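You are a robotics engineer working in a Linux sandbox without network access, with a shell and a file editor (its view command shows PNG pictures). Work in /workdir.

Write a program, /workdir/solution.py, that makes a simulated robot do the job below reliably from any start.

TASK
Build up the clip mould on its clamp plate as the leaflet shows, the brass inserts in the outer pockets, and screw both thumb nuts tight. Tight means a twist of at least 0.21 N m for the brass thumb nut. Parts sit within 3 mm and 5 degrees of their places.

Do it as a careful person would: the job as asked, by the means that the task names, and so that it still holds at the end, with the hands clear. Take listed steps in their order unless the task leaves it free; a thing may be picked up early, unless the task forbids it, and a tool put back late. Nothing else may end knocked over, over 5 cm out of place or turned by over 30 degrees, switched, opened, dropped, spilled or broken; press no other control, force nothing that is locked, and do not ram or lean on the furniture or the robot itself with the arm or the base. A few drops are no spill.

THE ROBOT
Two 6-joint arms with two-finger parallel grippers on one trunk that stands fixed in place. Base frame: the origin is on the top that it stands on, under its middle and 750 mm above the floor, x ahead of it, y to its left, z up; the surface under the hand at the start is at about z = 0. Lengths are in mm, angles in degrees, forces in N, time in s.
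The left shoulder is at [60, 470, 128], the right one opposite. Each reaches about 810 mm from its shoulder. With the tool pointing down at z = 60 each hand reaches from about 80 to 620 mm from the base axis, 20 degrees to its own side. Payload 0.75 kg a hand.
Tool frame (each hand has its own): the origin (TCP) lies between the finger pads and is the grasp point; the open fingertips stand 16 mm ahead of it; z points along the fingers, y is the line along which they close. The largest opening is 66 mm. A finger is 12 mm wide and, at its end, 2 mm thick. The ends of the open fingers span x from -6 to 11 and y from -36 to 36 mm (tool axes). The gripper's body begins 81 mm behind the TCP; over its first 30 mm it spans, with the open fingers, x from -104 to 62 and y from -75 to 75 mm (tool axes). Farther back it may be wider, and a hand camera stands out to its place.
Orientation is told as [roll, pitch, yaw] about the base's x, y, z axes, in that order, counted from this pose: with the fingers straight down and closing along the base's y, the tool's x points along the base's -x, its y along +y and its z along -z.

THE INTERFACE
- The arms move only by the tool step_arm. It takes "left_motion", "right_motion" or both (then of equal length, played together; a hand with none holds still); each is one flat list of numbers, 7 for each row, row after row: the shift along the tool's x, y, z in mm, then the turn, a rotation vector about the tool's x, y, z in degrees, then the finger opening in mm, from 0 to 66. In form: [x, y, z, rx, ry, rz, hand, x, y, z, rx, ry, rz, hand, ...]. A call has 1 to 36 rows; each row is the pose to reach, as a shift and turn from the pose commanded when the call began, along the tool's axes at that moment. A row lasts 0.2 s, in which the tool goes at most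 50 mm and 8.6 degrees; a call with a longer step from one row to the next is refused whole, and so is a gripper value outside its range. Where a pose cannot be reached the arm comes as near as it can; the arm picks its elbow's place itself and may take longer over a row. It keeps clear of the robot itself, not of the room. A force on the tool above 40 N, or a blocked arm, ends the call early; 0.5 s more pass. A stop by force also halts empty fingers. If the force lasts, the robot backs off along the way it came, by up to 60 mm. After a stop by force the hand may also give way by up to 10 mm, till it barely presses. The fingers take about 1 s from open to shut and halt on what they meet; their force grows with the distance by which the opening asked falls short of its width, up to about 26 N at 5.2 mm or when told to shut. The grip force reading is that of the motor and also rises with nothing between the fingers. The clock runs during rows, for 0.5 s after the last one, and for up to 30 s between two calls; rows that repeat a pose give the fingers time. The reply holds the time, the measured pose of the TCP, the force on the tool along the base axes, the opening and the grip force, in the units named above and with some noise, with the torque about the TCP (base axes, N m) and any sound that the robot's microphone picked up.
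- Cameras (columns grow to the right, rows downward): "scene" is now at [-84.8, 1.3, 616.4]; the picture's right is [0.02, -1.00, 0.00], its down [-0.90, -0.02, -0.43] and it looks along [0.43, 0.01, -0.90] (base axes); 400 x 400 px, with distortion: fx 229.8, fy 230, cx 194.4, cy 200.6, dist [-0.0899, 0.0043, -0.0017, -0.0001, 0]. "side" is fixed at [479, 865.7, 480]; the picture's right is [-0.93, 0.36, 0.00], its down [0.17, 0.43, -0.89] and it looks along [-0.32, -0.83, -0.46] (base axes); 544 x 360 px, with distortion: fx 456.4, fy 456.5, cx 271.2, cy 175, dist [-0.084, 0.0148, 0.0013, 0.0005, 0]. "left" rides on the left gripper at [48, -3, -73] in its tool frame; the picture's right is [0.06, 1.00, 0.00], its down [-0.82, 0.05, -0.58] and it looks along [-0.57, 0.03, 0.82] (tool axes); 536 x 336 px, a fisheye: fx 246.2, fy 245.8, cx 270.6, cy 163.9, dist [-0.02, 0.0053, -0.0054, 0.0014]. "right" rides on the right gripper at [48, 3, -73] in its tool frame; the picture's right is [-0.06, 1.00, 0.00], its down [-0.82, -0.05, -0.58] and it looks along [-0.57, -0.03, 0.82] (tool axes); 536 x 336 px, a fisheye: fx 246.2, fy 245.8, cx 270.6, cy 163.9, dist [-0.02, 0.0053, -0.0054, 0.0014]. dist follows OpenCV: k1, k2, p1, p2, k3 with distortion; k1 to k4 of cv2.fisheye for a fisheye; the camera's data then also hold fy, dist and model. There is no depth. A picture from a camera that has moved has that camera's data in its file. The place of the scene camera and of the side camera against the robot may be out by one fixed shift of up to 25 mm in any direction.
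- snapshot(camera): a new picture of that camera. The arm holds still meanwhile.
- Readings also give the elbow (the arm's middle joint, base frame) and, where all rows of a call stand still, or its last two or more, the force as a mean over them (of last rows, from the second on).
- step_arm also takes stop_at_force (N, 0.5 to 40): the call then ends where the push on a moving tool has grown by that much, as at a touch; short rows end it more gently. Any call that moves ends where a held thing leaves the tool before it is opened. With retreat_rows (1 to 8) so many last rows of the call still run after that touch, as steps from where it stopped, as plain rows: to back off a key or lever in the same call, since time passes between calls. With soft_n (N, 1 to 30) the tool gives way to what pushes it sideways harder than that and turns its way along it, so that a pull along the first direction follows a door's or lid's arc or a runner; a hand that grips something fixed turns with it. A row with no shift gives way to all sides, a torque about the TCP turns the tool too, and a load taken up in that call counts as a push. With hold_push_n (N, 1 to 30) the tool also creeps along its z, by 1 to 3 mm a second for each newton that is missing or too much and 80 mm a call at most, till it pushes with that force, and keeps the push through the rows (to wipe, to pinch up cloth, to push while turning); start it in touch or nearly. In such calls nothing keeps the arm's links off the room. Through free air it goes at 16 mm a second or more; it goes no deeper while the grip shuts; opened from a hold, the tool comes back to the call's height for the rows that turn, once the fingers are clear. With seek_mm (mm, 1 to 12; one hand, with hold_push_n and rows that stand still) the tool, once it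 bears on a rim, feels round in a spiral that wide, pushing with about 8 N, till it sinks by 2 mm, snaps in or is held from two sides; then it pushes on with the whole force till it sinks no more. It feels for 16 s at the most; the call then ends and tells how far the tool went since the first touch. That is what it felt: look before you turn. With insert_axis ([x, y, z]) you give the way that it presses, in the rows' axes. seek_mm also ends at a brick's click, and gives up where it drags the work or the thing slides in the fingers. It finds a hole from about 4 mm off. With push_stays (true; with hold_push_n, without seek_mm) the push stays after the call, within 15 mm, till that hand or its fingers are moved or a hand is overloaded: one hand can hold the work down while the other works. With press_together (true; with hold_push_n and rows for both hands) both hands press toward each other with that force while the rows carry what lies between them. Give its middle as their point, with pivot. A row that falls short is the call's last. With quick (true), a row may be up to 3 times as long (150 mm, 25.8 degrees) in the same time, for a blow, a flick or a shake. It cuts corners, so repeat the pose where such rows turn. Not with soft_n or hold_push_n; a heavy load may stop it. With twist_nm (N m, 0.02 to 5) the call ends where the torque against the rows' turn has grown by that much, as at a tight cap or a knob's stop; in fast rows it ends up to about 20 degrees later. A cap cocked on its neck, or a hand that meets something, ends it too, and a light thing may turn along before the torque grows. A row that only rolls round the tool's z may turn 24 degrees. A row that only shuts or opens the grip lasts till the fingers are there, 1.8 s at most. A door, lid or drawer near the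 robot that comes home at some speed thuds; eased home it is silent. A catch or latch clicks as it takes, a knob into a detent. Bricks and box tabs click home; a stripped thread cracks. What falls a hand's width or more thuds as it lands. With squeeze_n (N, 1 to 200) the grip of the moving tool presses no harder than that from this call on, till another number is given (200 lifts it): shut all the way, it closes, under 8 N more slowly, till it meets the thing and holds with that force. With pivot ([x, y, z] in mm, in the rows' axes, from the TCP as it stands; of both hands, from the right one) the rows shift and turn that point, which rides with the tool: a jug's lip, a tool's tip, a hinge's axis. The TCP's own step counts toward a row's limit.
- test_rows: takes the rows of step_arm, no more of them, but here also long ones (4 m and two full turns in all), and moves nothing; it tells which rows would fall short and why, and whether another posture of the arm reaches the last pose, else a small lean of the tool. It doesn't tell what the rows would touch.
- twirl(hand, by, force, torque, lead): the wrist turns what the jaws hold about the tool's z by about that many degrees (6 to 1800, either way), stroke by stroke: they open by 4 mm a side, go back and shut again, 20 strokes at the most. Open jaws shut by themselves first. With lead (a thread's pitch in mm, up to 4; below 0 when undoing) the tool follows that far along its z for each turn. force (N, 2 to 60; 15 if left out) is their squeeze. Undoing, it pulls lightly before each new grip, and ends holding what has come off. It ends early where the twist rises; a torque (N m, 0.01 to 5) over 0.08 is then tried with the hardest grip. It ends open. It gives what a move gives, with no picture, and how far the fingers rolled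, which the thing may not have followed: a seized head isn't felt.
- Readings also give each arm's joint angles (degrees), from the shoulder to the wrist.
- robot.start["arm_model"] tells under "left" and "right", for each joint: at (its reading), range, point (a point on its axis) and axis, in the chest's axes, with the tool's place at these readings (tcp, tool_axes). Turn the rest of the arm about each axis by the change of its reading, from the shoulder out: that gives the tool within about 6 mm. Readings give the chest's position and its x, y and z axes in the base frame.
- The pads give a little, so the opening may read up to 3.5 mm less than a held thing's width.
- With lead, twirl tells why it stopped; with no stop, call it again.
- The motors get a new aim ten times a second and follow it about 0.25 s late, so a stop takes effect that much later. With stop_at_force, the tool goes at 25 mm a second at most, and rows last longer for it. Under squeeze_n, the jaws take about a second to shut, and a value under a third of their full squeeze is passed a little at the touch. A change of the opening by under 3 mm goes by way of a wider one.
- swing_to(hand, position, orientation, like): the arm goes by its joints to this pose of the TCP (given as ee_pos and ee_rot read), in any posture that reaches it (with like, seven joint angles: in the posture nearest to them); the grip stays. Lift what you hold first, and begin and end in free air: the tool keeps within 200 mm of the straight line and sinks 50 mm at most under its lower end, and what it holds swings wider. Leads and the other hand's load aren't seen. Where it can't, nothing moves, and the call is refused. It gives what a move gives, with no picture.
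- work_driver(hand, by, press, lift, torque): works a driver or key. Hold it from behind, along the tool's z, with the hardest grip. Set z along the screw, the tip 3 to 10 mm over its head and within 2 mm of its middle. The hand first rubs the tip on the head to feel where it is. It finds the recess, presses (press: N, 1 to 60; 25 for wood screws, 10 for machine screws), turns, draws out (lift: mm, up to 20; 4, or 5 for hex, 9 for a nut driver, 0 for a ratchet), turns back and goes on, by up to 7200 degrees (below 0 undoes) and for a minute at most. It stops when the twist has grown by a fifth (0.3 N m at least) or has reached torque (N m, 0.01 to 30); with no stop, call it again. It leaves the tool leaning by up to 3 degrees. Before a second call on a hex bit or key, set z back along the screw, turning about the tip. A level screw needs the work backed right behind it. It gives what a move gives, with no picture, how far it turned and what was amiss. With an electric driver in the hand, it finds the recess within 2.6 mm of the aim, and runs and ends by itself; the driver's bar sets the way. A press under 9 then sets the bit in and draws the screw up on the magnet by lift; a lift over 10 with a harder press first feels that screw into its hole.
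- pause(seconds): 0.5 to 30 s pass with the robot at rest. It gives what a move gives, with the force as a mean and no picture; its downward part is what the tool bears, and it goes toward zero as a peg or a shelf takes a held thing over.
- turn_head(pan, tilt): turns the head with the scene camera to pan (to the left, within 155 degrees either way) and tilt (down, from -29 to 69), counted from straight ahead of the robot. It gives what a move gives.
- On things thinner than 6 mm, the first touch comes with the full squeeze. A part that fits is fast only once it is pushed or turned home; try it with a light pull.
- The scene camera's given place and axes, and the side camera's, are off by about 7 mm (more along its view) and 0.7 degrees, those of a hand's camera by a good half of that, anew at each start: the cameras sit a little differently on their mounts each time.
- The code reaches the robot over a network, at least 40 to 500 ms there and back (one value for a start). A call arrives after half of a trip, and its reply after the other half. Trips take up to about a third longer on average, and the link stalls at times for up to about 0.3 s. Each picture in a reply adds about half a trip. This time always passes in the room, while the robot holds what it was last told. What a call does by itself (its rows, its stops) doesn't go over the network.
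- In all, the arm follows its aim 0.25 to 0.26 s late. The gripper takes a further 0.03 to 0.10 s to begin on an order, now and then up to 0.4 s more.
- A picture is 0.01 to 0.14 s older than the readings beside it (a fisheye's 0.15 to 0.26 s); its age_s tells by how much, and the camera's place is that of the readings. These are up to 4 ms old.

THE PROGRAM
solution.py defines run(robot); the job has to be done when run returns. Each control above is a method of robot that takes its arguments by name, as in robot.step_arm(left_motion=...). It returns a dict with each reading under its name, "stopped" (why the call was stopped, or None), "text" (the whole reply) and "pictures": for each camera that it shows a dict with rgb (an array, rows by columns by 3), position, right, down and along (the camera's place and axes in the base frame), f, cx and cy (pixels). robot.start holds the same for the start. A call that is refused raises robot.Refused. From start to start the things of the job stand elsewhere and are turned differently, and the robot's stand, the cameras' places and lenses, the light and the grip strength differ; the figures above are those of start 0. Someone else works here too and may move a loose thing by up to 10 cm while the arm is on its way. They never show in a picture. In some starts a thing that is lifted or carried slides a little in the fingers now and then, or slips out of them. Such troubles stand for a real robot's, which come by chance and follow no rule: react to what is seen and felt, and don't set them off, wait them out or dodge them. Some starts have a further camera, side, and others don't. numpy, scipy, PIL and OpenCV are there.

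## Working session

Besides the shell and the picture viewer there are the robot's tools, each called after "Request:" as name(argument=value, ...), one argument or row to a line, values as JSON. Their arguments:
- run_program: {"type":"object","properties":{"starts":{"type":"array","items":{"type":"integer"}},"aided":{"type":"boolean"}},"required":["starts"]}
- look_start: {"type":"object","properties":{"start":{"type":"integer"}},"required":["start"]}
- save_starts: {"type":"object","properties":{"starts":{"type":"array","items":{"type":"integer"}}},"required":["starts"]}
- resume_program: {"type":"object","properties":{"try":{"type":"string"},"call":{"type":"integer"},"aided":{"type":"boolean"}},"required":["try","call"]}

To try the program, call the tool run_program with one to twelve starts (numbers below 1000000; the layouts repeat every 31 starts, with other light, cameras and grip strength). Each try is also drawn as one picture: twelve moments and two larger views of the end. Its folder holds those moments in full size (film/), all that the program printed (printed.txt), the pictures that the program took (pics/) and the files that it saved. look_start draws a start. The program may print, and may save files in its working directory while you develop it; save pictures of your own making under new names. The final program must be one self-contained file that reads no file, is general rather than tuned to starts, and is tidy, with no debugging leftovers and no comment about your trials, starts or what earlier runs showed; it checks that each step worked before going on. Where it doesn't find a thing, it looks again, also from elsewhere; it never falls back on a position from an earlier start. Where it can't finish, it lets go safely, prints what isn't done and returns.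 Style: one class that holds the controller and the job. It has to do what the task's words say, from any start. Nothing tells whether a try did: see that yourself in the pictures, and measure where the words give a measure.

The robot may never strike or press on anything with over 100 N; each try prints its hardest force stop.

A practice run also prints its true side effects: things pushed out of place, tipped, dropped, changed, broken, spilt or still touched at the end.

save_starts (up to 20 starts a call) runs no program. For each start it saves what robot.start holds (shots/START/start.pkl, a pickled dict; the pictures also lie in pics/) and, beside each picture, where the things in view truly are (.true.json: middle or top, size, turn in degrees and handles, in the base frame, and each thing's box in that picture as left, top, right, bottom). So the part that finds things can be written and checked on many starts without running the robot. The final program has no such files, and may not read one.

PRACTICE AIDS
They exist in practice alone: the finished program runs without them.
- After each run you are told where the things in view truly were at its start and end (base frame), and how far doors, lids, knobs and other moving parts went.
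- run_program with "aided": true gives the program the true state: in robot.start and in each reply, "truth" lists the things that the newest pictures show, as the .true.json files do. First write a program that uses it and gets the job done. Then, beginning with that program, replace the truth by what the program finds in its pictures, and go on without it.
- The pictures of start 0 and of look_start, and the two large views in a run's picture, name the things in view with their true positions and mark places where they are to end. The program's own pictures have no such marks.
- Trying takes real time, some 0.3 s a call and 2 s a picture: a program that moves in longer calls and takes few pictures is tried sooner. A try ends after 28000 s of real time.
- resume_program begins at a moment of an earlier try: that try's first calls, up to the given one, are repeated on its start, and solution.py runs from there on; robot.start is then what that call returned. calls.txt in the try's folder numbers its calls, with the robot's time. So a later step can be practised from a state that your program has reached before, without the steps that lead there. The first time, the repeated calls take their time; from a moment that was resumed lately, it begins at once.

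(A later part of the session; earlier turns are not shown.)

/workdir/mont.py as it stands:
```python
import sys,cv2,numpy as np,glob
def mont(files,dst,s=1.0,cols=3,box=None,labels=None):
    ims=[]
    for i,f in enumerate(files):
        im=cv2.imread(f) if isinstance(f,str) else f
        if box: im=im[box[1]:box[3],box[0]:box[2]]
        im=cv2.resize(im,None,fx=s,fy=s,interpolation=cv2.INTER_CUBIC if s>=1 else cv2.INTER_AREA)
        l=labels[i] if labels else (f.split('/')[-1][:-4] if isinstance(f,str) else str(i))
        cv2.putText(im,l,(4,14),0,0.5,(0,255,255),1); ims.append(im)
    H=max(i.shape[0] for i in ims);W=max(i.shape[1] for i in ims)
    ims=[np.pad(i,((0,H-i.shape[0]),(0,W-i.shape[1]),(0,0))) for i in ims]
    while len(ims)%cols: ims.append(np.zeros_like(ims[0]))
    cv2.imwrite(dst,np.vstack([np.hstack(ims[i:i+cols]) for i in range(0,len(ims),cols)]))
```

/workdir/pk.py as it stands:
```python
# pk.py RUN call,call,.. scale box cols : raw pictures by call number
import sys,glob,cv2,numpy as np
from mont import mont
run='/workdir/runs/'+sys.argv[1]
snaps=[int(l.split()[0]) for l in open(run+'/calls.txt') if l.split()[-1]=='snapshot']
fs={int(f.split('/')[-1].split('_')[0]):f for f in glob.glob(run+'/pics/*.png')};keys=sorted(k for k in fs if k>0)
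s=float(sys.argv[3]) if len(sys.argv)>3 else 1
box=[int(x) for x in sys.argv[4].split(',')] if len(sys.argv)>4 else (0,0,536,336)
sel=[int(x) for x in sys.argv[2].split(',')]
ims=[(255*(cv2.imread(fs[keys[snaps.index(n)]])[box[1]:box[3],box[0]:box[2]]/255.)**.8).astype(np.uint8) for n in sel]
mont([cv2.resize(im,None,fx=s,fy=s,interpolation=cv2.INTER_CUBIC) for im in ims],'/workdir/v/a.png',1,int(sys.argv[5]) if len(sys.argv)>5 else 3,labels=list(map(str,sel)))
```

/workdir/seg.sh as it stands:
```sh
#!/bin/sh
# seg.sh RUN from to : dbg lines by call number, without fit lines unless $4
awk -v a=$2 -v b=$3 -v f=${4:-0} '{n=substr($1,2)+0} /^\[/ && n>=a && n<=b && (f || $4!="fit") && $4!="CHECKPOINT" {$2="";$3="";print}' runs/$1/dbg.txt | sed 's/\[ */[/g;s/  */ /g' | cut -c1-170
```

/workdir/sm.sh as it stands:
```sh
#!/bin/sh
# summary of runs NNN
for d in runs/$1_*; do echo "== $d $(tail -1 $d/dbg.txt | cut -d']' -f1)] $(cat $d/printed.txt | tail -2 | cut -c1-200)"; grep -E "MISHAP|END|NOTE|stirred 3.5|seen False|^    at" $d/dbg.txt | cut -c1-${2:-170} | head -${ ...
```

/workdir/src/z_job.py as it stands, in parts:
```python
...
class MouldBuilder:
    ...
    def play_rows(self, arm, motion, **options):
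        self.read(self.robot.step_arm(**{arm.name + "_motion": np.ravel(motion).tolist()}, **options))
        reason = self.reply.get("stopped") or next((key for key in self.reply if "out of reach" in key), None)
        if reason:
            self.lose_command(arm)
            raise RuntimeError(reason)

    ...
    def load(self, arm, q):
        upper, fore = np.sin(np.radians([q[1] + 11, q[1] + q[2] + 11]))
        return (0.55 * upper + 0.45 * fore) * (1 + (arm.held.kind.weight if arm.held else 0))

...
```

Request:
run_program(
  starts=[7,0,4,9,11,2,3,5,10,12,13,15],
)

```text
start 7: the program ran to its end; ended at 963 s after 396 calls; force stops 0; side effects: none; picture: runs/023_start7/film.png
truly, at the start (base frame, mm): blue spacer block middle [86.0, 269.0, 17.0], turned -129.0 degrees; yellow return spring middle [277.0, 409.0, 12.0], turned -119.0 degrees; thick black washer middle [402.0, -179.0, 16.0], turned -61.0 degrees; blue spacer block middle [231.0, 251.0, 17.0], turned 21.0 degrees; yellow return spring middle [310.0, 255.0, 12.0], turned -76.0 degrees; thick black washer middle [453.0, -270.0, 16.0], turned -61.0 degrees; red ejector plate middle [34.0, 133.0, 29.0], turned -72.0 degrees; pocketed core plate middle [432.0, 224.0, 9.0], turned -93.0 degrees; brass core insert middle [225.0, -206.0, 8.0], turned -96.0 degrees; black core insert middle [305.0, -152.0, 8.0], turned -111.0 degrees; black core insert middle [173.0, -161.0, 8.0], turned -87.0 degrees; brass core insert middle [199.0, -259.0, 8.0], turned -98.0 degrees; cavity cover plate middle [431.0, 44.0, 11.0], turned 88.0 degrees; copper sprue bush middle [195.0, -9.0, 12.0], turned 89.0 degrees; steel locating ring middle [372.0, -100.0, 5.0], turned -24.0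 degrees; brass thumb nut middle [334.0, -358.0, 9.0], turned 84.0 degrees
truly, at the end (base frame, mm): blue spacer block middle [265.0, 66.0, 33.0], turned -90.0 degrees; yellow return spring middle [286.0, -1.0, 38.0], turned -116.0 degrees; thick black washer middle [402.0, -179.0, 16.0], turned -61.0 degrees; blue spacer block middle [265.0, -66.0, 33.0], turned 90.0 degrees; yellow return spring middle [246.0, 0.0, 38.0], turned 134.0 degrees; thick black washer middle [453.0, -270.0, 16.0], turned -61.0 degrees; red ejector plate middle [265.0, 0.0, 45.0], turned -90.0 degrees; pocketed core plate middle [265.0, 0.0, 59.0], turned -90.0 degrees; brass core insert middle [266.0, 40.0, 68.0], turned -90.0 degrees; black core insert middle [265.0, -17.0, 68.0], turned -90.0 degrees; black core insert middle [265.0, 17.0, 68.0], turned -90.0 degrees; brass core insert middle [265.0, -41.0, 68.0], turned -90.0 degrees; cavity cover plate middle [265.0, 0.0, 79.0], turned -90.0 degrees; copper sprue bush middle [128.0, -41.0, 12.0], turned 0.0 degrees; steel locating ring middle [372.0, -100.0, 5.0], turned -24.0 degrees; brass thumb nut middle [334.0, -358.0, 9.0], turned 84.0 degrees
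Gave up: it would not work. Not in place: 1 x sprue bush, 1 x locating ring, 2 x washer, 2 x thumb nut. Thumb nuts not tight: 2.

start 0: the program ran to its end; ended at 1268 s after 720 calls; force stops 0; side effects: none; picture: runs/023_start0/film.png
truly, at the start (base frame, mm): blue spacer block middle [246.0, 312.0, 17.0], turned 83.0 degrees; yellow return spring middle [374.0, 81.0, 12.0], turned 87.0 degrees; thick black washer middle [442.0, -217.0, 16.0], turned -94.0 degrees; blue spacer block middle [117.0, 246.0, 17.0], turned 73.0 degrees; yellow return spring middle [192.0, 393.0, 12.0], turned -96.0 degrees; thick black washer middle [436.0, -320.0, 16.0], turned -94.0 degrees; red ejector plate middle [129.0, 45.0, 29.0], turned 103.0 degrees; pocketed core plate middle [368.0, 326.0, 9.0], turned -86.0 degrees; brass core insert middle [181.0, -133.0, 8.0], turned -84.0 degrees; black core insert middle [308.0, -179.0, 8.0], turned -106.0 degrees; black core insert middle [266.0, -273.0, 8.0], turned -105.0 degrees; brass core insert middle [290.0, -225.0, 8.0], turned -70.0 degrees; cavity cover plate middle [402.0, -75.0, 11.0], turned -166.0 degrees; copper sprue bush middle [108.0, -202.0, 12.0], turned -5.0 degrees; steel locating ring middle [450.0, -414.0, 5.0], turned 18.0 degrees; brass thumb nut middle [344.0, -357.0, 9.0], turned -36.0 degrees
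truly, at the end (base frame, mm): blue spacer block middle [265.0, -66.0, 33.0], turned 90.0 degrees; yellow return spring middle [285.0, 0.0, 38.0], turned 158.0 degrees; thick black washer middle [265.0, 67.0, 92.0], turned 25.0 degrees; blue spacer block middle [265.0, 66.0, 33.0], turned 90.0 degrees; yellow return spring middle [246.0, 0.0, 38.0], turned 112.0 degrees; thick black washer middle [265.0, -67.0, 92.0], turned -34.0 degrees; red ejector plate middle [265.0, 0.0, 45.0], turned 90.0 degrees; pocketed core plate middle [265.0, 0.0, 59.0], turned -90.0 degrees; brass core insert middle [265.0, -41.0, 68.0], turned -90.0 degrees; black core insert middle [265.0, -17.0, 68.0], turned -90.0 degrees; black core insert middle [265.0, 17.0, 68.0], turned -90.0 degrees; brass core insert middle [265.0, 41.0, 68.0], turned 90.0 degrees; cavity cover plate middle [265.0, 0.0, 79.0], turned -90.0 degrees; copper sprue bush middle [265.0, 0.0, 91.0], turned -50.0 degrees; steel locating ring middle [265.0, 0.0, 95.0], turned 98.0 degrees; brass thumb nut middle [265.0, -66.0, 103.0], turned -29.0 degrees
The mould is built up and both thumb nuts are tight.

start 4: the program ran to its end; ended at 1242 s after 691 calls; force stops 0; side effects: none; picture: runs/023_start4/film.png
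truly, at the start (base frame, mm): blue spacer block middle [373.0, 251.0, 17.0], turned -54.0 degrees; yellow return spring middle [211.0, 283.0, 12.0], turned -171.0 degrees; thick black washer middle [494.0, -135.0, 16.0], turned -108.0 degrees; blue spacer block middle [-1.0, 208.0, 17.0], turned 53.0 degrees; yellow return spring middle [446.0, 400.0, 12.0], turned 114.0 degrees; thick black washer middle [462.0, -234.0, 16.0], turned -108.0 degrees; red ejector plate middle [137.0, 82.0, 29.0], turned -174.0 degrees; pocketed core plate middle [322.0, 455.0, 9.0], turned 76.0 degrees; brass core insert middle [146.0, -57.0, 8.0], turned -49.0 degrees; black core insert middle [402.0, 13.0, 8.0], turned -117.0 degrees; black core insert middle [60.0, -138.0, 8.0], turned -12.0 degrees; brass core insert middle [212.0, -90.0, 8.0], turned -66.0 degrees; cavity cover plate middle [417.0, 118.0, 11.0], turned 147.0 degrees; copper sprue bush middle [282.0, -131.0, 12.0], turned 173.0 degrees; steel locating ring middle [412.0, -50.0, 5.0], turned -24.0 degrees; brass thumb nut middle [351.0, -282.0, 9.0], turned -73.0 degrees
truly, at the end (base frame, mm): blue spacer block middle [265.0, 34.0, 33.0], turned -90.0 degrees; yellow return spring middle [246.0, 99.0, 38.0], turned 69.0 degrees; thick black washer middle [265.0, 166.0, 92.0], turned -174.0 degrees; blue spacer block middle [265.0, 166.0, 33.0], turned 90.0 degrees; thick black washer middle [265.0, 34.0, 92.0], turned 67.0 degrees; red ejector plate middle [265.0, 100.0, 45.0], turned 90.0 degrees; pocketed core plate middle [265.0, 100.0, 59.0], turned -90.0 degrees; brass core insert middle [265.0, 59.0, 68.0], turned -90.0 degrees; black core insert middle [266.0, 83.0, 68.0], turned 90.0 degrees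; black core insert middle [265.0, 117.0, 68.0], turned -90.0 degrees; brass core insert middle [266.0, 141.0, 68.0], turned -90.0 degrees; cavity cover plate middle [265.0, 100.0, 79.0], turned 90.0 degrees; copper sprue bush middle [265.0, 100.0, 91.0], turned -126.0 degrees; steel locating ring middle [265.0, 100.0, 95.0], turned 157.0 degrees; brass thumb nut middle [265.0, 34.0, 103.0], turned 178.0 degrees; brass thumb nut middle [265.0, 166.0, 103.0], turned 108.0 degrees
The mould is built up and both thumb nuts are tight.

start 9: the program ran to its end; ended at 1260 s after 653 calls; force stops 0; side effects: none; picture: runs/023_start9/film.png
truly, at the start (base frame, mm): blue spacer block middle [475.0, -37.0, 17.0], turned -175.0 degrees; yellow return spring middle [401.0, 46.0, 12.0], turned -70.0 degrees; thick black washer middle [437.0, -280.0, 16.0], turned -80.0 degrees; blue spacer block middle [155.0, -107.0, 17.0], turned -150.0 degrees; yellow return spring middle [294.0, 285.0, 12.0], turned 96.0 degrees; thick black washer middle [456.0, -382.0, 16.0], turned -80.0 degrees; red ejector plate middle [365.0, 152.0, 29.0], turned -11.0 degrees; pocketed core plate middle [423.0, 255.0, 9.0], turned -7.0 degrees; brass core insert middle [168.0, -173.0, 8.0], turned -69.0 degrees; black core insert middle [302.0, -222.0, 8.0], turned -90.0 degrees; black core insert middle [113.0, -263.0, 8.0], turned -123.0 degrees; brass core insert middle [328.0, -275.0, 8.0], turned -73.0 degrees; cavity cover plate middle [382.0, -66.0, 11.0], turned -64.0 degrees; copper sprue bush middle [355.0, -182.0, 12.0], turned -153.0 degrees; steel locating ring middle [77.0, -154.0, 5.0], turned -89.0 degrees; brass thumb nut middle [249.0, -438.0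, 9.0], turned 99.0 degrees
truly, at the end (base frame, mm): blue spacer block middle [265.0, 16.0, 33.0], turned -90.0 degrees; yellow return spring middle [285.0, -50.0, 38.0], turned 66.0 degrees; thick black washer middle [265.0, 17.0, 92.0], turned 96.0 degrees; blue spacer block middle [265.0, -116.0, 33.0], turned -90.0 degrees; yellow return spring middle [246.0, -51.0, 38.0], turned -56.0 degrees; thick black washer middle [265.0, -116.0, 92.0], turned -19.0 degrees; red ejector plate middle [265.0, -50.0, 45.0], turned 90.0 degrees; pocketed core plate middle [265.0, -50.0, 59.0], turned -90.0 degrees; brass core insert middle [266.0, -92.0, 68.0], turned -90.0 degrees; black core insert middle [266.0, -33.0, 68.0], turned -90.0 degrees; black core insert middle [266.0, -67.0, 68.0], turned -90.0 degrees; brass core insert middle [266.0, -9.0, 68.0], turned -90.0 degrees; cavity cover plate middle [265.0, -50.0, 79.0], turned -90.0 degrees; copper sprue bush middle [265.0, -51.0, 91.0], turned -123.0 degrees; steel locating ring middle [265.0, -50.0, 95.0], turned -89.0 degrees; brass thumb nut middle [265.0, 16.0, 103.0], turned -57.0 degrees
The mould is built up and both thumb nuts are tight.

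start 11: the program ran to its end; ended at 1560 s after 760 calls; force stops 0; side effects: none; picture: runs/023_start11/film.png
truly, at the start (base frame, mm): blue spacer block middle [232.0, 411.0, 17.0], turned 82.0 degrees; yellow return spring middle [383.0, 602.0, 12.0], turned -66.0 degrees; thick black washer middle [467.0, -35.0, 16.0], turned -91.0 degrees; blue spacer block middle [311.0, 408.0, 17.0], turned -54.0 degrees; yellow return spring middle [228.0, 587.0, 12.0], turned -24.0 degrees; thick black washer middle [465.0, -139.0, 16.0], turned -91.0 degrees; red ejector plate middle [172.0, 146.0, 29.0], turned 103.0 degrees; pocketed core plate middle [422.0, 337.0, 9.0], turned -89.0 degrees; brass core insert middle [195.0, 20.0, 8.0], turned -82.0 degrees; black core insert middle [266.0, -17.0, 8.0], turned -115.0 degrees; black core insert middle [168.0, -152.0, 8.0], turned 146.0 degrees; brass core insert middle [238.0, -125.0, 8.0], turned -9.0 degrees; cavity cover plate middle [439.0, 153.0, 11.0], turned 67.0 degrees; copper sprue bush middle [187.0, -43.0, 12.0], turned -12.0 degrees; steel locating ring middle [56.0, 136.0, 5.0], turned -79.0 degrees; brass thumb nut middle [392.0, -45.0, 9.0], turned -118.0 degrees
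truly, at the end (base frame, mm): blue spacer block middle [265.0, 266.0, 33.0], turned 90.0 degrees; yellow return spring middle [286.0, 199.0, 38.0], turned -96.0 degrees; thick black washer middle [265.0, 265.0, 92.0], turned 36.0 degrees; blue spacer block middle [265.0, 134.0, 33.0], turned -90.0 degrees; yellow return spring middle [246.0, 199.0, 38.0], turned 126.0 degrees; thick black washer middle [264.0, 134.0, 92.0], turned 6.0 degrees; red ejector plate middle [265.0, 200.0, 45.0], turned 90.0 degrees; pocketed core plate middle [265.0, 200.0, 59.0], turned -90.0 degrees; brass core insert middle [265.0, 158.0, 68.0], turned -90.0 degrees; black core insert middle [265.0, 183.0, 68.0], turned -90.0 degrees; black core insert middle [265.0, 217.0, 68.0], turned 90.0 degrees; brass core insert middle [265.0, 241.0, 68.0], turned -90.0 degrees; cavity cover plate middle [265.0, 200.0, 79.0], turned 90.0 degrees; copper sprue bush middle [265.0, 200.0, 91.0], turned -12.0 degrees; steel locating ring middle [265.0, 199.0, 95.0], turned -76.0 degrees; brass thumb nut middle [265.0, 134.0, 103.0], turned -93.0 degrees
The mould is built up and both thumb nuts are tight.

start 2: the program ran to its end; ended at 1281 s after 536 calls; force stops 0; side effects: none; picture: runs/023_start2/film.png
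truly, at the start (base frame, mm): blue spacer block middle [269.0, 222.0, 17.0], turned -37.0 degrees; yellow return spring middle [440.0, 303.0, 12.0], turned 75.0 degrees; thick black washer middle [406.0, -145.0, 16.0], turned -84.0 degrees; blue spacer block middle [337.0, -64.0, 17.0], turned 154.0 degrees; yellow return spring middle [65.0, 253.0, 12.0], turned 54.0 degrees; thick black washer middle [416.0, -248.0, 16.0], turned -84.0 degrees; red ejector plate middle [163.0, 132.0, 29.0], turned -101.0 degrees; pocketed core plate middle [313.0, 354.0, 9.0], turned -122.0 degrees; brass core insert middle [195.0, -147.0, 8.0], turned 90.0 degrees; black core insert middle [289.0, -160.0, 8.0], turned 14.0 degrees; black core insert middle [221.0, -264.0, 8.0], turned 3.0 degrees; brass core insert middle [345.0, -180.0, 8.0], turned -93.0 degrees; cavity cover plate middle [411.0, 145.0, 11.0], turned -5.0 degrees; copper sprue bush middle [411.0, -345.0, 12.0], turned 58.0 degrees; steel locating ring middle [447.0, -23.0, 5.0], turned 61.0 degrees; brass thumb nut middle [330.0, -340.0, 9.0], turned -178.0 degrees
truly, at the end (base frame, mm): blue spacer block middle [265.0, 66.0, 33.0], turned -90.0 degrees; thick black washer middle [119.0, -2.0, 3.0], turned 6.0 degrees; blue spacer block middle [265.0, -66.0, 33.0], turned 90.0 degrees; yellow return spring middle [286.0, -1.0, 38.0], turned 145.0 degrees; thick black washer middle [265.0, -66.0, 93.0], turned -23.0 degrees; red ejector plate middle [265.0, 0.0, 45.0], turned -90.0 degrees; pocketed core plate middle [265.0, 0.0, 59.0], turned 90.0 degrees; brass core insert middle [265.0, -42.0, 68.0], turned 90.0 degrees; black core insert middle [265.0, -18.0, 68.0], turned 90.0 degrees; black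 core insert middle [265.0, 16.0, 68.0], turned 90.0 degrees; brass core insert middle [265.0, 40.0, 68.0], turned -90.0 degrees; cavity cover plate middle [265.0, 0.0, 79.0], turned -90.0 degrees; copper sprue bush middle [265.0, 0.0, 91.0], turned 90.0 degrees; steel locating ring middle [266.0, -1.0, 95.0], turned 91.0 degrees; brass thumb nut middle [330.0, -340.0, 9.0], turned -178.0 degrees; brass thumb nut middle [237.0, -331.0, 9.0], turned -152.0 degrees
Gave up: it is nowhere to be seen. Not in place: 1 x washer, 2 x thumb nut. Thumb nuts not tight: 2.

start 3: the program ran to its end; ended at 1280 s after 702 calls; force stops 0; side effects: none; picture: runs/023_start3/film.png
truly, at the start (base frame, mm): blue spacer block middle [466.0, 329.0, 17.0], turned 3.0 degrees; yellow return spring middle [142.0, -28.0, 12.0], turned -18.0 degrees; thick black washer middle [439.0, -281.0, 16.0], turned -91.0 degrees; blue spacer block middle [161.0, 206.0, 17.0], turned -11.0 degrees; yellow return spring middle [180.0, 332.0, 12.0], turned -18.0 degrees; thick black washer middle [437.0, -385.0, 16.0], turned -91.0 degrees; red ejector plate middle [117.0, 51.0, 29.0], turned 32.0 degrees; pocketed core plate middle [362.0, 148.0, 9.0], turned -135.0 degrees; brass core insert middle [200.0, -175.0, 8.0], turned -113.0 degrees; black core insert middle [380.0, -226.0, 8.0], turned -71.0 degrees; black core insert middle [128.0, -241.0, 8.0], turned -58.0 degrees; brass core insert middle [288.0, -319.0, 8.0], turned -97.0 degrees; cavity cover plate middle [393.0, -100.0, 11.0], turned -81.0 degrees; copper sprue bush middle [324.0, -259.0, 12.0], turned 55.0 degrees; steel locating ring middle [317.0, -433.0, 5.0], turned 20.0 degrees; brass thumb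 nut middle [236.0, -239.0, 9.0], turned 12.0 degrees
truly, at the end (base frame, mm): blue spacer block middle [265.0, 16.0, 33.0], turned -90.0 degrees; yellow return spring middle [285.0, -49.0, 38.0], turned -113.0 degrees; thick black washer middle [265.0, 16.0, 92.0], turned 96.0 degrees; blue spacer block middle [265.0, -116.0, 33.0], turned 90.0 degrees; yellow return spring middle [246.0, -50.0, 38.0], turned -140.0 degrees; thick black washer middle [265.0, -116.0, 92.0], turned -33.0 degrees; red ejector plate middle [265.0, -50.0, 45.0], turned 90.0 degrees; pocketed core plate middle [265.0, -50.0, 59.0], turned 90.0 degrees; brass core insert middle [266.0, -90.0, 68.0], turned -90.0 degrees; black core insert middle [265.0, -33.0, 68.0], turned -90.0 degrees; brass core insert middle [266.0, -9.0, 68.0], turned -90.0 degrees; cavity cover plate middle [265.0, -50.0, 79.0], turned -90.0 degrees; copper sprue bush middle [266.0, -50.0, 91.0], turned 84.0 degrees; steel locating ring middle [266.0, -50.0, 95.0], turned 107.0 degrees; brass thumb nut middle [265.0, 16.0, 103.0], turned 105.0 degrees; brass thumb nut middle [265.0, -116.0, 103.0], turned -116.0 degrees
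The mould is built up and both thumb nuts are tight.

start 5: the program ran to its end; ended at 1300 s after 725 calls; force stops 0; side effects: none; picture: runs/023_start5/film.png
truly, at the start (base frame, mm): blue spacer block middle [374.0, -41.0, 17.0], turned -47.0 degrees; yellow return spring middle [265.0, 88.0, 12.0], turned 18.0 degrees; thick black washer middle [440.0, -162.0, 16.0], turned -93.0 degrees; blue spacer block middle [283.0, 206.0, 17.0], turned -84.0 degrees; yellow return spring middle [223.0, 128.0, 12.0], turned 64.0 degrees; thick black washer middle [434.0, -266.0, 16.0], turned -93.0 degrees; red ejector plate middle [383.0, 67.0, 29.0], turned -22.0 degrees; pocketed core plate middle [428.0, 232.0, 9.0], turned -80.0 degrees; brass core insert middle [118.0, -199.0, 8.0], turned -116.0 degrees; black core insert middle [361.0, -124.0, 8.0], turned -125.0 degrees; black core insert middle [210.0, -279.0, 8.0], turned -117.0 degrees; brass core insert middle [281.0, -285.0, 8.0], turned -69.0 degrees; cavity cover plate middle [153.0, 14.0, 11.0], turned -65.0 degrees; copper sprue bush middle [465.0, -69.0, 12.0], turned 132.0 degrees; steel locating ring middle [43.0, -276.0, 5.0], turned 149.0 degrees; brass thumb nut middle [349.0, -348.0, 9.0], turned -70.0 degrees
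truly, at the end (base frame, mm): blue spacer block middle [265.0, -116.0, 33.0], turned -90.0 degrees; yellow return spring middle [246.0, -49.0, 38.0], turned -103.0 degrees; thick black washer middle [265.0, 17.0, 92.0], turned 114.0 degrees; blue spacer block middle [265.0, 16.0, 33.0], turned -90.0 degrees; yellow return spring middle [285.0, -50.0, 38.0], turned -61.0 degrees; thick black washer middle [265.0, -117.0, 92.0], turned -36.0 degrees; red ejector plate middle [265.0, -50.0, 45.0], turned -90.0 degrees; pocketed core plate middle [265.0, -50.0, 59.0], turned -90.0 degrees; brass core insert middle [265.0, -92.0, 68.0], turned -90.0 degrees; black core insert middle [265.0, -34.0, 68.0], turned -90.0 degrees; black core insert middle [265.0, -67.0, 68.0], turned -90.0 degrees; brass core insert middle [265.0, -9.0, 68.0], turned -90.0 degrees; cavity cover plate middle [265.0, -50.0, 79.0], turned -90.0 degrees; copper sprue bush middle [265.0, -50.0, 91.0], turned 12.0 degrees; steel locating ring middle [265.0, -50.0, 95.0], turned 149.0 degrees; brass thumb nut middle [265.0, 16.0, 103.0], turned 89.0 degrees
The mould is built up and both thumb nuts are tight.

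start 10: the program ran to its end; ended at 1446 s after 713 calls; force stops 0; side effects: none; picture: runs/023_start10/film.png
truly, at the start (base frame, mm): blue spacer block middle [158.0, 340.0, 17.0], turned 173.0 degrees; yellow return spring middle [238.0, 243.0, 12.0], turned -86.0 degrees; thick black washer middle [420.0, -79.0, 16.0], turned -71.0 degrees; blue spacer block middle [439.0, 193.0, 17.0], turned 65.0 degrees; yellow return spring middle [149.0, 118.0, 12.0], turned 70.0 degrees; thick black washer middle [453.0, -177.0, 16.0], turned -71.0 degrees; red ejector plate middle [325.0, 322.0, 29.0], turned 22.0 degrees; pocketed core plate middle [547.0, 428.0, 9.0], turned -120.0 degrees; brass core insert middle [212.0, -43.0, 8.0], turned -83.0 degrees; black core insert middle [178.0, -88.0, 8.0], turned -83.0 degrees; black core insert middle [116.0, -56.0, 8.0], turned -76.0 degrees; brass core insert middle [241.0, -112.0, 8.0], turned -57.0 degrees; cavity cover plate middle [428.0, 65.0, 11.0], turned 99.0 degrees; copper sprue bush middle [325.0, -179.0, 12.0], turned 99.0 degrees; steel locating ring middle [143.0, 15.0, 5.0], turned 7.0 degrees; brass thumb nut middle [104.0, -259.0, 9.0], turned 160.0 degrees
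truly, at the end (base frame, mm): blue spacer block middle [265.0, 34.0, 33.0], turned -90.0 degrees; yellow return spring middle [246.0, 100.0, 38.0], turned 103.0 degrees; thick black washer middle [265.0, 167.0, 92.0], turned 6.0 degrees; blue spacer block middle [265.0, 166.0, 33.0], turned 90.0 degrees; yellow return spring middle [285.0, 101.0, 38.0], turned 159.0 degrees; thick black washer middle [266.0, 34.0, 92.0], turned 77.0 degrees; red ejector plate middle [265.0, 101.0, 45.0], turned -90.0 degrees; pocketed core plate middle [265.0, 100.0, 59.0], turned 90.0 degrees; brass core insert middle [265.0, 60.0, 68.0], turned -90.0 degrees; black core insert middle [265.0, 118.0, 68.0], turned -90.0 degrees; black core insert middle [265.0, 84.0, 68.0], turned -90.0 degrees; brass core insert middle [265.0, 142.0, 68.0], turned -90.0 degrees; cavity cover plate middle [265.0, 100.0, 79.0], turned -90.0 degrees; copper sprue bush middle [265.0, 100.0, 91.0], turned -171.0 degrees; steel locating ring middle [265.0, 100.0, 95.0], turned 7.0 degrees; brass thumb nut middle [265.0, 166.0, 103.0], turned -159.0 degrees
The mould is built up and both thumb nuts are tight.

start 12: the program ran to its end; ended at 483 s after 192 calls; force stops 0; side effects: none; picture: runs/023_start12/film.png
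truly, at the start (base frame, mm): blue spacer block middle [527.0, 357.0, 17.0], turned -163.0 degrees; yellow return spring middle [364.0, 181.0, 12.0], turned -73.0 degrees; thick black washer middle [438.0, -203.0, 16.0], turned -103.0 degrees; blue spacer block middle [117.0, 101.0, 17.0], turned 56.0 degrees; yellow return spring middle [243.0, 169.0, 12.0], turned -103.0 degrees; thick black washer middle [414.0, -304.0, 16.0], turned -103.0 degrees; red ejector plate middle [194.0, 360.0, 29.0], turned 58.0 degrees; pocketed core plate middle [444.0, 269.0, 9.0], turned -100.0 degrees; brass core insert middle [195.0, -155.0, 8.0], turned 124.0 degrees; black core insert middle [291.0, -173.0, 8.0], turned -106.0 degrees; black core insert middle [351.0, -143.0, 8.0], turned -63.0 degrees; brass core insert middle [344.0, -208.0, 8.0], turned -142.0 degrees; cavity cover plate middle [383.0, -12.0, 11.0], turned 63.0 degrees; copper sprue bush middle [435.0, -390.0, 12.0], turned 159.0 degrees; steel locating ring middle [602.0, -254.0, 5.0], turned 34.0 degrees; brass thumb nut middle [347.0, -362.0, 9.0], turned 78.0 degrees
truly, at the end (base frame, mm): blue spacer block middle [265.0, 66.0, 33.0], turned 90.0 degrees; yellow return spring middle [364.0, 181.0, 12.0], turned -73.0 degrees; thick black washer middle [438.0, -203.0, 16.0], turned -103.0 degrees; blue spacer block middle [265.0, -66.0, 33.0], turned 90.0 degrees; yellow return spring middle [243.0, 169.0, 12.0], turned -103.0 degrees; thick black washer middle [414.0, -304.0, 16.0], turned -103.0 degrees; red ejector plate middle [225.0, 357.0, 29.0], turned 150.0 degrees; pocketed core plate middle [444.0, 269.0, 9.0], turned -100.0 degrees; brass core insert middle [195.0, -155.0, 8.0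], turned 124.0 degrees; black core insert middle [291.0, -173.0, 8.0], turned -106.0 degrees; black core insert middle [351.0, -143.0, 8.0], turned -63.0 degrees; brass core insert middle [344.0, -208.0, 8.0], turned -142.0 degrees; cavity cover plate middle [383.0, -12.0, 11.0], turned 63.0 degrees; copper sprue bush middle [435.0, -390.0, 12.0], turned 159.0 degrees; steel locating ring middle [602.0, -254.0, 5.0], turned 34.0 degrees; brass thumb nut middle [347.0, -362.0, 9.0], turned 78.0 degrees
Gave up: it would not work. Not in place: 1 x ejector plate, 2 x spring, 1 x core plate, 2 x brass insert, 2 x black insert, 1 x cover plate, 1 x sprue bush, 1 x locating ring, 2 x washer, 2 x thumb nut. Thumb nuts not tight: 2.

start 13: the program ran to its end; ended at 1414 s after 734 calls; force stops 0; side effects: none; picture: runs/023_start13/film.png
truly, at the start (base frame, mm): blue spacer block middle [309.0, 17.0, 17.0], turned 26.0 degrees; yellow return spring middle [111.0, 47.0, 12.0], turned 5.0 degrees; thick black washer middle [354.0, -161.0, 16.0], turned -67.0 degrees; blue spacer block middle [57.0, 203.0, 17.0], turned 151.0 degrees; yellow return spring middle [311.0, 146.0, 12.0], turned 166.0 degrees; thick black washer middle [394.0, -257.0, 16.0], turned -67.0 degrees; red ejector plate middle [255.0, 284.0, 29.0], turned -15.0 degrees; pocketed core plate middle [406.0, 291.0, 9.0], turned -87.0 degrees; brass core insert middle [278.0, -173.0, 8.0], turned -137.0 degrees; black core insert middle [314.0, -78.0, 8.0], turned -131.0 degrees; black core insert middle [172.0, -258.0, 8.0], turned -69.0 degrees; brass core insert middle [287.0, -227.0, 8.0], turned -104.0 degrees; cavity cover plate middle [411.0, -24.0, 11.0], turned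 -78.0 degrees; copper sprue bush middle [136.0, -167.0, 12.0], turned 64.0 degrees; steel locating ring middle [370.0, -420.0, 5.0], turned 29.0 degrees; brass thumb nut middle [196.0, -327.0, 9.0], turned 168.0 degrees
truly, at the end (base frame, mm): blue spacer block middle [215.0, 66.0, 33.0], turned 90.0 degrees; yellow return spring middle [235.0, 0.0, 38.0], turned -83.0 degrees; thick black washer middle [214.0, 66.0, 92.0], turned -129.0 degrees; blue spacer block middle [215.0, -66.0, 33.0], turned -89.0 degrees; yellow return spring middle [196.0, 0.0, 38.0], turned 47.0 degrees; thick black washer middle [214.0, -66.0, 92.0], turned -48.0 degrees; red ejector plate middle [215.0, 0.0, 45.0], turned -90.0 degrees; pocketed core plate middle [215.0, 0.0, 59.0], turned -90.0 degrees; brass core insert middle [215.0, -41.0, 68.0], turned -90.0 degrees; black core insert middle [215.0, 17.0, 68.0], turned -90.0 degrees; black core insert middle [215.0, -18.0, 68.0], turned -90.0 degrees; brass core insert middle [215.0, 41.0, 68.0], turned -90.0 degrees; cavity cover plate middle [215.0, 0.0, 79.0], turned 90.0 degrees; copper sprue bush middle [215.0, 0.0, 91.0], turned 64.0 degrees; steel locating ring middle [215.0, 0.0, 95.0], turned 120.0 degrees; brass thumb nut middle [215.0, 66.0, 103.0], turned -140.0 degrees
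The mould is built up and both thumb nuts are tight.

start 15: the program ran to its end; ended at 1345 s after 703 calls; force stops 0; side effects: none; picture: runs/023_start15/film.png
truly, at the start (base frame, mm): blue spacer block middle [376.0, 262.0, 17.0], turned 56.0 degrees; yellow return spring middle [169.0, 209.0, 12.0], turned -36.0 degrees; thick black washer middle [399.0, -185.0, 16.0], turned -91.0 degrees; blue spacer block middle [151.0, 280.0, 17.0], turned 17.0 degrees; yellow return spring middle [121.0, 19.0, 12.0], turned 40.0 degrees; thick black washer middle [397.0, -289.0, 16.0], turned -91.0 degrees; red ejector plate middle [366.0, 110.0, 29.0], turned -40.0 degrees; pocketed core plate middle [495.0, 266.0, 9.0], turned 112.0 degrees; brass core insert middle [225.0, -208.0, 8.0], turned -95.0 degrees; black core insert middle [325.0, -194.0, 8.0], turned -88.0 degrees; black core insert middle [93.0, -295.0, 8.0], turned -103.0 degrees; brass core insert middle [232.0, -252.0, 8.0], turned -91.0 degrees; cavity cover plate middle [367.0, -53.0, 11.0], turned -80.0 degrees; copper sprue bush middle [292.0, -356.0, 12.0], turned -80.0 degrees; steel locating ring middle [99.0, -95.0, 5.0], turned -164.0 degrees; brass thumb nut middle [213.0, -350.0, 9.0], turned -83.0 degrees
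truly, at the end (base frame, mm): blue spacer block middle [215.0, 16.0, 33.0], turned 90.0 degrees; thick black washer middle [215.0, 16.0, 92.0], turned -63.0 degrees; blue spacer block middle [215.0, -116.0, 33.0], turned 90.0 degrees; yellow return spring middle [235.0, -48.0, 38.0], turned -51.0 degrees; thick black washer middle [215.0, -117.0, 92.0], turned -33.0 degrees; red ejector plate middle [215.0, -50.0, 45.0], turned -90.0 degrees; pocketed core plate middle [215.0, -50.0, 59.0], turned -90.0 degrees; brass core insert middle [215.0, -91.0, 68.0], turned -90.0 degrees; black core insert middle [215.0, -32.0, 68.0], turned -90.0 degrees; black core insert middle [215.0, -66.0, 68.0], turned -90.0 degrees; brass core insert middle [214.0, -9.0, 68.0], turned -90.0 degrees; cavity cover plate middle [215.0, -50.0, 79.0], turned -90.0 degrees; copper sprue bush middle [215.0, -50.0, 91.0], turned -50.0 degrees; steel locating ring middle [215.0, -50.0, 95.0], turned -165.0 degrees; brass thumb nut middle [215.0, 16.0, 103.0], turned -1.0 degrees; brass thumb nut middle [215.0, -116.0, 103.0], turned -63.0 degrees
The mould is built up and both thumb nuts are tight.
```

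```bash
cd /workdir; sed -i 's/|seen False//' sm.sh; ./sm.sh 023 150 8 | grep -v "^    at" | sed 's/RuntimeError//'; grep -h CHECKPOINT runs/023_*/dbg.txt | awk '{print $(NF-1)}' | sort -n | tail -1; grep -h twists runs/023_*/dbg.txt | awk '{print $(NF-4),$(NF-3),$(NF-2),$(NF-1),$NF}' | tr '\n' ';'
```

```text
== runs/023_start0   0.19  0.18  0.18  0.31  0.33  0.29  0.39  0.38] The mould is built up and both thumb nuts are tight.
[339 1107s 132c] MISHAP ('stopped in row 6 (right hand): the held thing left the tool; the commanded pose is now the measured one')
[451 1372s 153c] NOTE right hand out of reach, approached as far as the arm can row 4 (row 4: the arm would meet the robot's body; short by 26.0 mm an
[451 1372s 153c] MISHAP ('right hand out of reach, approached as far as the arm can')
[455 1380s 154c] NOTE right hand out of reach, approached as far as the arm can row 3 (row 3: the arm would meet the robot's body; short by 9.0 mm and
[455 1380s 154c] MISHAP ('right hand out of reach, approached as far as the arm can')
== runs/023_start10   0.18  0.22  0.25  0.27  0.28  0.33  0.43] The mould is built up and both thumb nuts are tight.
[74 416s 69c] NOTE left hand out of reach, approached as far as the arm can row 1 (row 1: the arm would meet the robot's body; short by 7.0 mm and 0.0
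[74 416s 69c] MISHAP ('left hand out of reach, approached as far as the arm can')
[125 567s 92c] MISHAP ('it is not where it was')
== runs/023_start11 [754 2154s 174c] The mould is built up and both thumb nuts are tight.
[228 804s 99c] MISHAP ('it is not where it was')
== runs/023_start12     at ['work', 'assemble', 'add', 'persist'] Gave up: it would not work. Not in place: 1 x ejector plate, 2 x spring, 1 x core plate, 2 x brass insert, 2 x black insert, 1 x cover plate, 1 x sprue bush, 1 x locating ring, 2 x washer, 2 x thumb n
[101 457s 64c] NOTE left hand out of reach, approached as far as the arm can row 1 (row 1: the arm would meet the robot's body; short by 8.0 mm and 0.
[101 457s 64c] MISHAP ('left hand out of reach, approached as far as the arm can')
[108 480s 68c] NOTE left hand out of reach, approached as far as the arm can row 1 (row 1: the arm would meet the robot's body; short by 7.0 mm and 0.
[108 480s 68c] MISHAP ('left hand out of reach, approached as far as the arm can')
[115 504s 73c] NOTE left hand out of reach, approached as far as the arm can row 1 (row 1: the arm would meet the robot's body; short by 9.0 mm and 1.
[115 504s 73c] MISHAP ('left hand out of reach, approached as far as the arm can')
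== runs/023_start13   0.16  0.14  0.17  0.22  0.22  0.27  0.36  0.37  0.45] The mould is built up and both thumb nuts are tight.
[81 450s 68c] MISHAP ('it is not where it was')
[242 950s 134c] MISHAP ('stopped in row 9 (right hand): the held thing left the tool; the commanded pose is now the measured one')
[256 987s 144c] MISHAP ('it has slipped out')
[257 988s 144c] MISHAP ('stopped in row 1 (right hand): the held thing left the tool; the commanded pose is now the measured one')
== runs/023_start15  0.26 0.3  0.39 0.47] The mould is built up and both thumb nuts are tight.
[120 538s 70c] NOTE heard thud
[120 538s 70c] MISHAP ('stopped in row 10 (left hand): the held thing left the tool; the commanded pose is now the measured one')
== runs/023_start2     at ['work', 'assemble', 'add', 'persist', 'step', 'fetch'] Gave up: it is nowhere to be seen. Not in place: 1 x washer, 2 x thumb nut. Thumb nuts not tight: 2.
[226 883s 105c] MISHAP ('it is not where it was')
[378 1330s 141c] MISHAP ('it is not where it was')
[453 1517s 154c] MISHAP ('it is not where it was')
[534 1717s 169c] END LookupError('it is nowhere to be seen')
== runs/023_start3 [696 1976s 180c] The mould is built up and both thumb nuts are tight.
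[176 703s 94c] MISHAP ('stopped in row 6 (left hand): the held thing left the tool; the commanded pose is now the measured one')
[188 749s 105c] MISHAP ('stopped in row 6 (left hand): the held thing left the tool; the commanded pose is now the measured one')
[481 1497s 174c]   stirred 3.5 [-3.12  0.88  0.44 -0.07 -0.45 -0.01]
== runs/023_start4 [684 1895s 154c] The mould is built up and both thumb nuts are tight.
== runs/023_start5  0.31 0.4  0.47] The mould is built up and both thumb nuts are tight.
[273 1003s 138c] MISHAP ('it is not where it was')
== runs/023_start7     at ['work', 'assemble', 'add', 'persist'] Gave up: it would not work. Not in place: 1 x sprue bush, 1 x locating ring, 2 x washer, 2 x thumb nut. Thumb nuts not tight: 2.
[339 1199s 122c] MISHAP ('a place is out of reach')
[340 1201s 122c] MISHAP ('a place is out of reach')
[341 1203s 123c] MISHAP ('a place is out of reach')
[342 1205s 123c] MISHAP ('a place is out of reach')
== runs/023_start9  0.28 0.29 0.31 0.35 0.44] The mould is built up and both thumb nuts are tight.
134
0.04 0.06 0.04 0. ];0.28 0.29 0.32 0.34 0.47];0.04 0.05 0.04 0.06 0.09;0.12 0.14 0.18 0.2 0.28;0.08 0.12 0.09 0.02 0.14;0.09 0.17 0.2 0.16 0.25;0.05 -0.03 0.05 -0.02 0.04;2154s 174c] twists [0.4 0.41];0.19 0.26 0.32 0.39 0.44];0.09 0.04 0.04 0.09 0.13;0.05 0.01 0.02 0.08 0.08];0.21 0.29 0.29 0.35 0.39];0.15 0.15 0.18 0.19 0.25;0.09 0.05 0.1 0.14 0.15;0.05 0.03 0.04 0.05 0.03;0.24 0.33 0.4 0.4 ];0.02 0.01 0.07 0.13 0.05;0.28 0.3 0.33 0.39 0.43];0.06 0.07 0.07 0.03 0.03];0.09 0.12 0.16 0.19 0.18;0.13 0.12 0.18 0.22 0.3;0.24 0.24 0.27 0.35 0.37;0.1 0.13 0.15 0.18 0.24;
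```

```bash
cd /workdir && ./seg.sh 023_start12 85 135 | grep -E "plan|held|relay|set down|=====" | cut -c1-130; ./seg.sh 023_start7 318 396 | grep -E "plan|held|relay|set down|=====" | head -12| cut -c1-130; ./seg.sh 023_start2 470 500 | grep -E "plan|held|relay|set down|=====|MISH|in hand"| cut -c1-130
```

```text
[93 ===== ejector plate
[93 plan ejector plate left [193. 362.] cost 0.3 w 56.0 lean 0 turn 180 (0, 0, 16) q 0 0
[96 plan ejector plate left [190. 362.] cost 0.3 w 56.0 lean 0 turn 180 (0, 0, 16) q 0 0
[102 plan ejector plate left [191. 362.] cost 0.3 w 56.0 lean 0 turn 0 (0, 0, 16) q 0 0
[105 plan ejector plate left [190. 362.] cost 0.3 w 56.0 lean 0 turn 0 (0, 0, 16) q 0 0
[109 plan ejector plate left [190. 362.] cost 4.3 w 56.0 lean 0 turn 180 (0, 0, 16) q 0 0
[112 plan ejector plate left [191. 363.] cost 4.3 w 56.0 lean 0 turn 180 (0, 0, 16) q 0 0
[116 plan ejector plate left [191. 363.] cost 4.3 w 56.0 lean 0 turn 0 (0, 0, 16) q 0 0
[119 plan ejector plate left [191. 362.] cost 4.3 w 56.0 lean 0 turn 0 (0, 0, 16) q 0 0
[121 plan ejector plate left [191. 362.] cost 8.3 w 56.0 lean 0 turn 0 (0, 0, 16) q 0 0
[123 plan ejector plate left [190. 361.] cost 8.3 w 56.0 lean 0 turn 180 (0, 0, 16) q 0 0
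[128 plan ejector plate left [191. 362.] cost 12.3 w 56.0 lean 0 turn 180 (0, 0, 16) q 0 0
[130 plan ejector plate left [191. 362.] cost 8.3 w 56.0 lean 0 turn 0 (0, 0, 16) q 0 0
[319 plan sprue bush right [121. 80.] cost 12.7 w 24.0 lean 45 turn 0 (0, 0, 78.5) q 1 0
[322 plan sprue bush right [121. 82.] cost 12.7 w 24.0 lean 45 turn 0 (0, 0, 78.5) q 1 0
[331 held [-11.58 -0.46 18.08 -0.28 -82.63 -0.21] seating inf turn 0 best 4.7 right
[331 relay [14.08 120. -40. 90. ] 1
[335 set down [2.16 -0.38 0.44 0.01 0.04 0.03]
[338 plan sprue bush left [120. -40.] cost 16.4 w 24.0 lean 45 turn 0 (0, 0, 78.5) q 1 0
[340 plan sprue bush left [120. -40.] cost 20.4 w 24.0 lean 45 turn 0 (0, 0, 78.5) q 1 0
[341 plan sprue bush left [120. -40.] cost 24.4 w 24.0 lean 45 turn 0 (0, 0, 78.5) q 1 0
[342 plan sprue bush left [120. -40.] cost 28.4 w 24.0 lean 45 turn 0 (0, 0, 78.5) q 1 0
[343 plan sprue bush right [120. -40.] cost 30.0 w 24.0 lean 0 turn 0 (0, 0, 78.5) q 1 1
[346 plan sprue bush left [121. -40.] cost 16.7 w 24.0 lean 45 turn 0 (0, 0, 78.5) q 1 0
[351 plan sprue bush left [120. -41.] cost 20.7 w 24.0 lean 45 turn 0 (0, 0, 78.5) q 1 0
```

```bash
cd /workdir && python - <<'E'
from off import *
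for run,calls in (('023_start12',(99,100,101,108,115)),('023_start10',(73,74)),('023_start0',(450,451,455))):
    C,F=pickle.load(open(f'runs/{run}/log.pkl','rb'))
    for i in calls:
        n,kw,r=C[i-1];h='left' if 'left_motion' in kw or kw.get('camera')=='left' else 'right';m=kw.get(h+'_motion')
        print(run,i,n,h,m and np.round(m[-7:],1),m and len(m)//7,r.get(h+'_ee_pos'),r.get(h+'_ee_rot'),r.get(h+'_joint angles'),r.get(h+'_opening'),[r[k] for k in r if 'reach' in k])
E
./seg.sh 023_start10 68 82 | grep -E "plan|held|relay|set down|=====" | cut -c1-130;./seg.sh 023_start0 440 470 | grep -E "plan|held|relay|set down|=====" | cut -c1-130; ./seg.sh 023_start2 440 456 1| cut -c1-130
```

```text
023_start12 99 step_arm left [ 1.2  0.8 -4.  -1.4 -0.2 -0.4 66. ] 1 [189.8, 350.4, 54.1] [1.0, -0.5, -123.5] [42.3, -25.2, 0.0, 150.0, 0.3, 54.1, -81.4] 66.0 []
023_start12 100 step_arm left [-0.5 -3.3 -0.4  0.8  0.1  0.3 66. ] 1 [188.3, 350.9, 54.6] [1.1, -0.5, -123.4] [42.5, -25.6, 0.0, 150.2, 0.3, 54.3, -81.1] 66.0 []
023_start12 101 step_arm left [ 1.1  0.8 38.1  0.3 -0.1 -0.2 66. ] 6 [188.1, 351.1, 54.4] [1.0, -0.5, -123.4] [42.5, -25.6, 0.0, 150.2, 0.3, 54.3, -81.1] 66.0 ["row 1 (row 1: the arm would meet the robot's body; short by 8.0 mm and 0.0 degrees)"]
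023_start12 108 step_arm left [-0.1  2.2 34.8 -0.3  0.1 -0.2 66. ] 6 [196.8, 363.6, 54.8] [-1.6, 0.4, 56.1] [37.5, -26.5, 0.0, 150.7, 0.4, 54.2, 93.3] 66.0 ["row 1 (row 1: the arm would meet the robot's body; short by 7.0 mm and 0.0 degrees)"]
023_start12 115 step_arm left [ 1.8 -1.3 33.9 -0.1  0.5  0.  66. ] 6 [189.1, 352.0, 53.8] [1.0, -0.6, -124.0] [42.0, -25.5, 0.0, 150.2, 0.5, 54.2, -82.3] 66.0 ["row 1 (row 1: the arm would meet the robot's body; short by 9.0 mm and 1.0 degrees)"]
023_start10 73 snapshot left None None None None None None []
023_start10 74 step_arm left [-1.3 -0.6 23.5 -0.1 -0.4 -0.1 66. ] 5 [162.5, 344.9, 59.5] [1.2, 2.4, -5.3] [49.7, -26.5, 0.0, 149.7, 1.0, 59.4, 43.8] 65.9 ["row 1 (row 1: the arm would meet the robot's body; short by 7.0 mm and 0.0 degrees)"]
023_start0 450 snapshot right None None None None None None []
023_start0 451 step_arm right [-0.7 -0.7 94.   0.1 -0.   0.2 46. ] 7 [151.8, -362.6, 68.6] [0.5, 0.5, 28.1] [48.5, -34.9, 0.0, 152.7, 0.7, 62.5, 20.0] 46.2 ["row 4 (row 4: the arm would meet the robot's body; short by 26.0 mm and 0.0 degrees)"]
023_start0 455 step_arm right [ 0.3 -3.  94.4  0.  -0.1  0.4 46. ] 7 [150.4, -360.5, 72.8] [0.8, 0.3, 88.2] [49.8, -35.0, 0.0, 151.8, 0.4, 63.9, -38.6] 46.2 ["row 3 (row 3: the arm would meet the robot's body; short by 9.0 mm and 0.0 degrees)"]
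[69 ===== spacer
[69 plan spacer left [164. 339.] cost 0.1 w 56.0 lean 0 turn 180 (-66.0, 0, 16) q 0 0
[71 plan spacer left [166. 340.] cost 0.1 w 56.0 lean 0 turn 180 (-66.0, 0, 16) q 0 0
[75 plan spacer left [166. 340.] cost 0.3 w 26.0 lean 0 turn 0 (-66.0, 0, 16) q 0 0
[77 plan spacer left [166. 339.] cost 0.3 w 26.0 lean 0 turn 0 (-66.0, 0, 16) q 0 0
[446 ===== thumb nut
[446 plan thumb nut right [153. -364.] cost 5.1 w 30.0 lean 0 turn 60 (66.0, 0, 104.5) q 0 0
[448 plan thumb nut right [151. -363.] cost 5.2 w 30.0 lean 0 turn 30 (66.0, 0, 104.5) q 0 0
[452 plan thumb nut right [151. -364.] cost 7.6 w 30.0 lean 0 turn 90 (66.0, 0, 104.5) q 0 0
[454 plan thumb nut right [151. -364.] cost 7.4 w 30.0 lean 0 turn 90 (66.0, 0, 104.5) q 0 0
[456 plan thumb nut right [151. -364.] cost 9.3 w 30.0 lean 12 turn 180 (66.0, 0, 104.5) q 0 0
[458 plan thumb nut right [151. -363.] cost 9.2 w 30.0 lean 12 turn 180 (66.0, 0, 104.5) q 0 0
[460 plan thumb nut right [151. -363.] cost 9.3 w 30.0 lean 0 turn 30 (66.0, 0, 104.5) q 0 0
[462 plan thumb nut right [151. -364.] cost 9.4 w 30.0 lean 0 turn 30 (66.0, 0, 104.5) q 0 0
[464 plan thumb nut right [151. -364.] cost 11.5 w 30.0 lean 0 turn 90 (66.0, 0, 104.5) q 0 0
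[466 plan thumb nut right [151. -364.] cost 11.4 w 30.0 lean 0 turn 90 (66.0, 0, 104.5) q 0 0
[468 plan thumb nut right [151. -364.] cost 13.3 w 30.0 lean 12 turn 180 (66.0, 0, 104.5) q 0 0
[470 plan thumb nut right [151. -364.] cost 13.0 w 30.0 lean 25 turn 270 (66.0, 0, 104.5) q 0 0
[451 plan washer left [119. -2.] cost 0.0 w 26.0 lean 0 turn 270 (66.0, 0, 90) q 0 0
[453 fit 125 moved [0.1 0.2 0.4 -0. 0. -0. ] share 0.79 n 58 rms 0.52 stray 0.5
[453 MISHAP RuntimeError('it is not where it was')
```

```bash
cd /workdir && ./seg.sh 023_start7 304 335 1 | cut -c1-120 | grep -v "at \[" | head -40; python ov.py 023_start7 308,310,314,322,324,329,331,333 1.3 130,0,410,260 4 && cp v/a.png v/b.png && python pk.py 023_start2 453 1.3 130,0,410,260 1 && python -c "
import cv2,numpy as np
a=cv2.imread('v/b.png');b=cv2.imread('v/a.png');a[-b.shape[0]:,-b.shape[1]:]=b;cv2.imwrite('v/a.png',a)"
```

```text
[304 fit 126 moved [3.1 2.6 -0.4 0. 0. 0.1] share 0.76 n 45 rms 0.53 stray 0.7
[304 plan sprue bush left [187. -8.] cost 30.2 w 24.0 lean 0 turn 0 (0, 0, 78.5) q 1 1
[306 fit 126 moved [-0.1 -0.1 -1.1 0. 0.1 -0.2] share 0.85 n 69 rms 0.44 stray 1.3
[310 opening 22.8 24.0
[312 in hand [0.4 0.1 0.4 0. 0.3 -0.1] 0.84 0.29 n 54 2
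[312 held [-11.29 -0.08 14.58 -127.19 -0.09 127.31] seating inf turn 0 best 4.7 right
[312 relay [12.17 120. 80. 90. ] 1
[314 in hand [-0.2 0. 0.5 -0. -0.1 -0.1] 0.94 0.34 n 61 2
[316 set down [2.25 -0.71 0.21 -0.16 -0.03 -0.12]
[319 plan sprue bush right [121. 80.] cost 12.7 w 24.0 lean 45 turn 0 (0, 0, 78.5) q 1 0
[322 fit 126 moved [1.6 -0.1 -0.4 -0. -0. 0.4] share 0.85 n 49 rms 0.51 stray 0.5
[322 plan sprue bush right [121. 82.] cost 12.7 w 24.0 lean 45 turn 0 (0, 0, 78.5) q 1 0
[324 fit 126 moved [0.6 -0.4 -1. 0. 0.1 -0.4] share 0.84 n 57 rms 0.40 stray 1.3
[329 opening 22.8 24.0
[331 in hand [-2.1 -0. 1.6 -0. 0.4 0. ] 0.75 0.41 n 38 2
[331 held [-11.58 -0.46 18.08 -0.28 -82.63 -0.21] seating inf turn 0 best 4.7 right
[331 relay [14.08 120. -40. 90. ] 1
[333 in hand [-0.2 0. 0.2 -0. 0.1 0. ] 0.82 0.43 n 42 2
[335 set down [2.16 -0.38 0.44 0.01 0.04 0.03]
```

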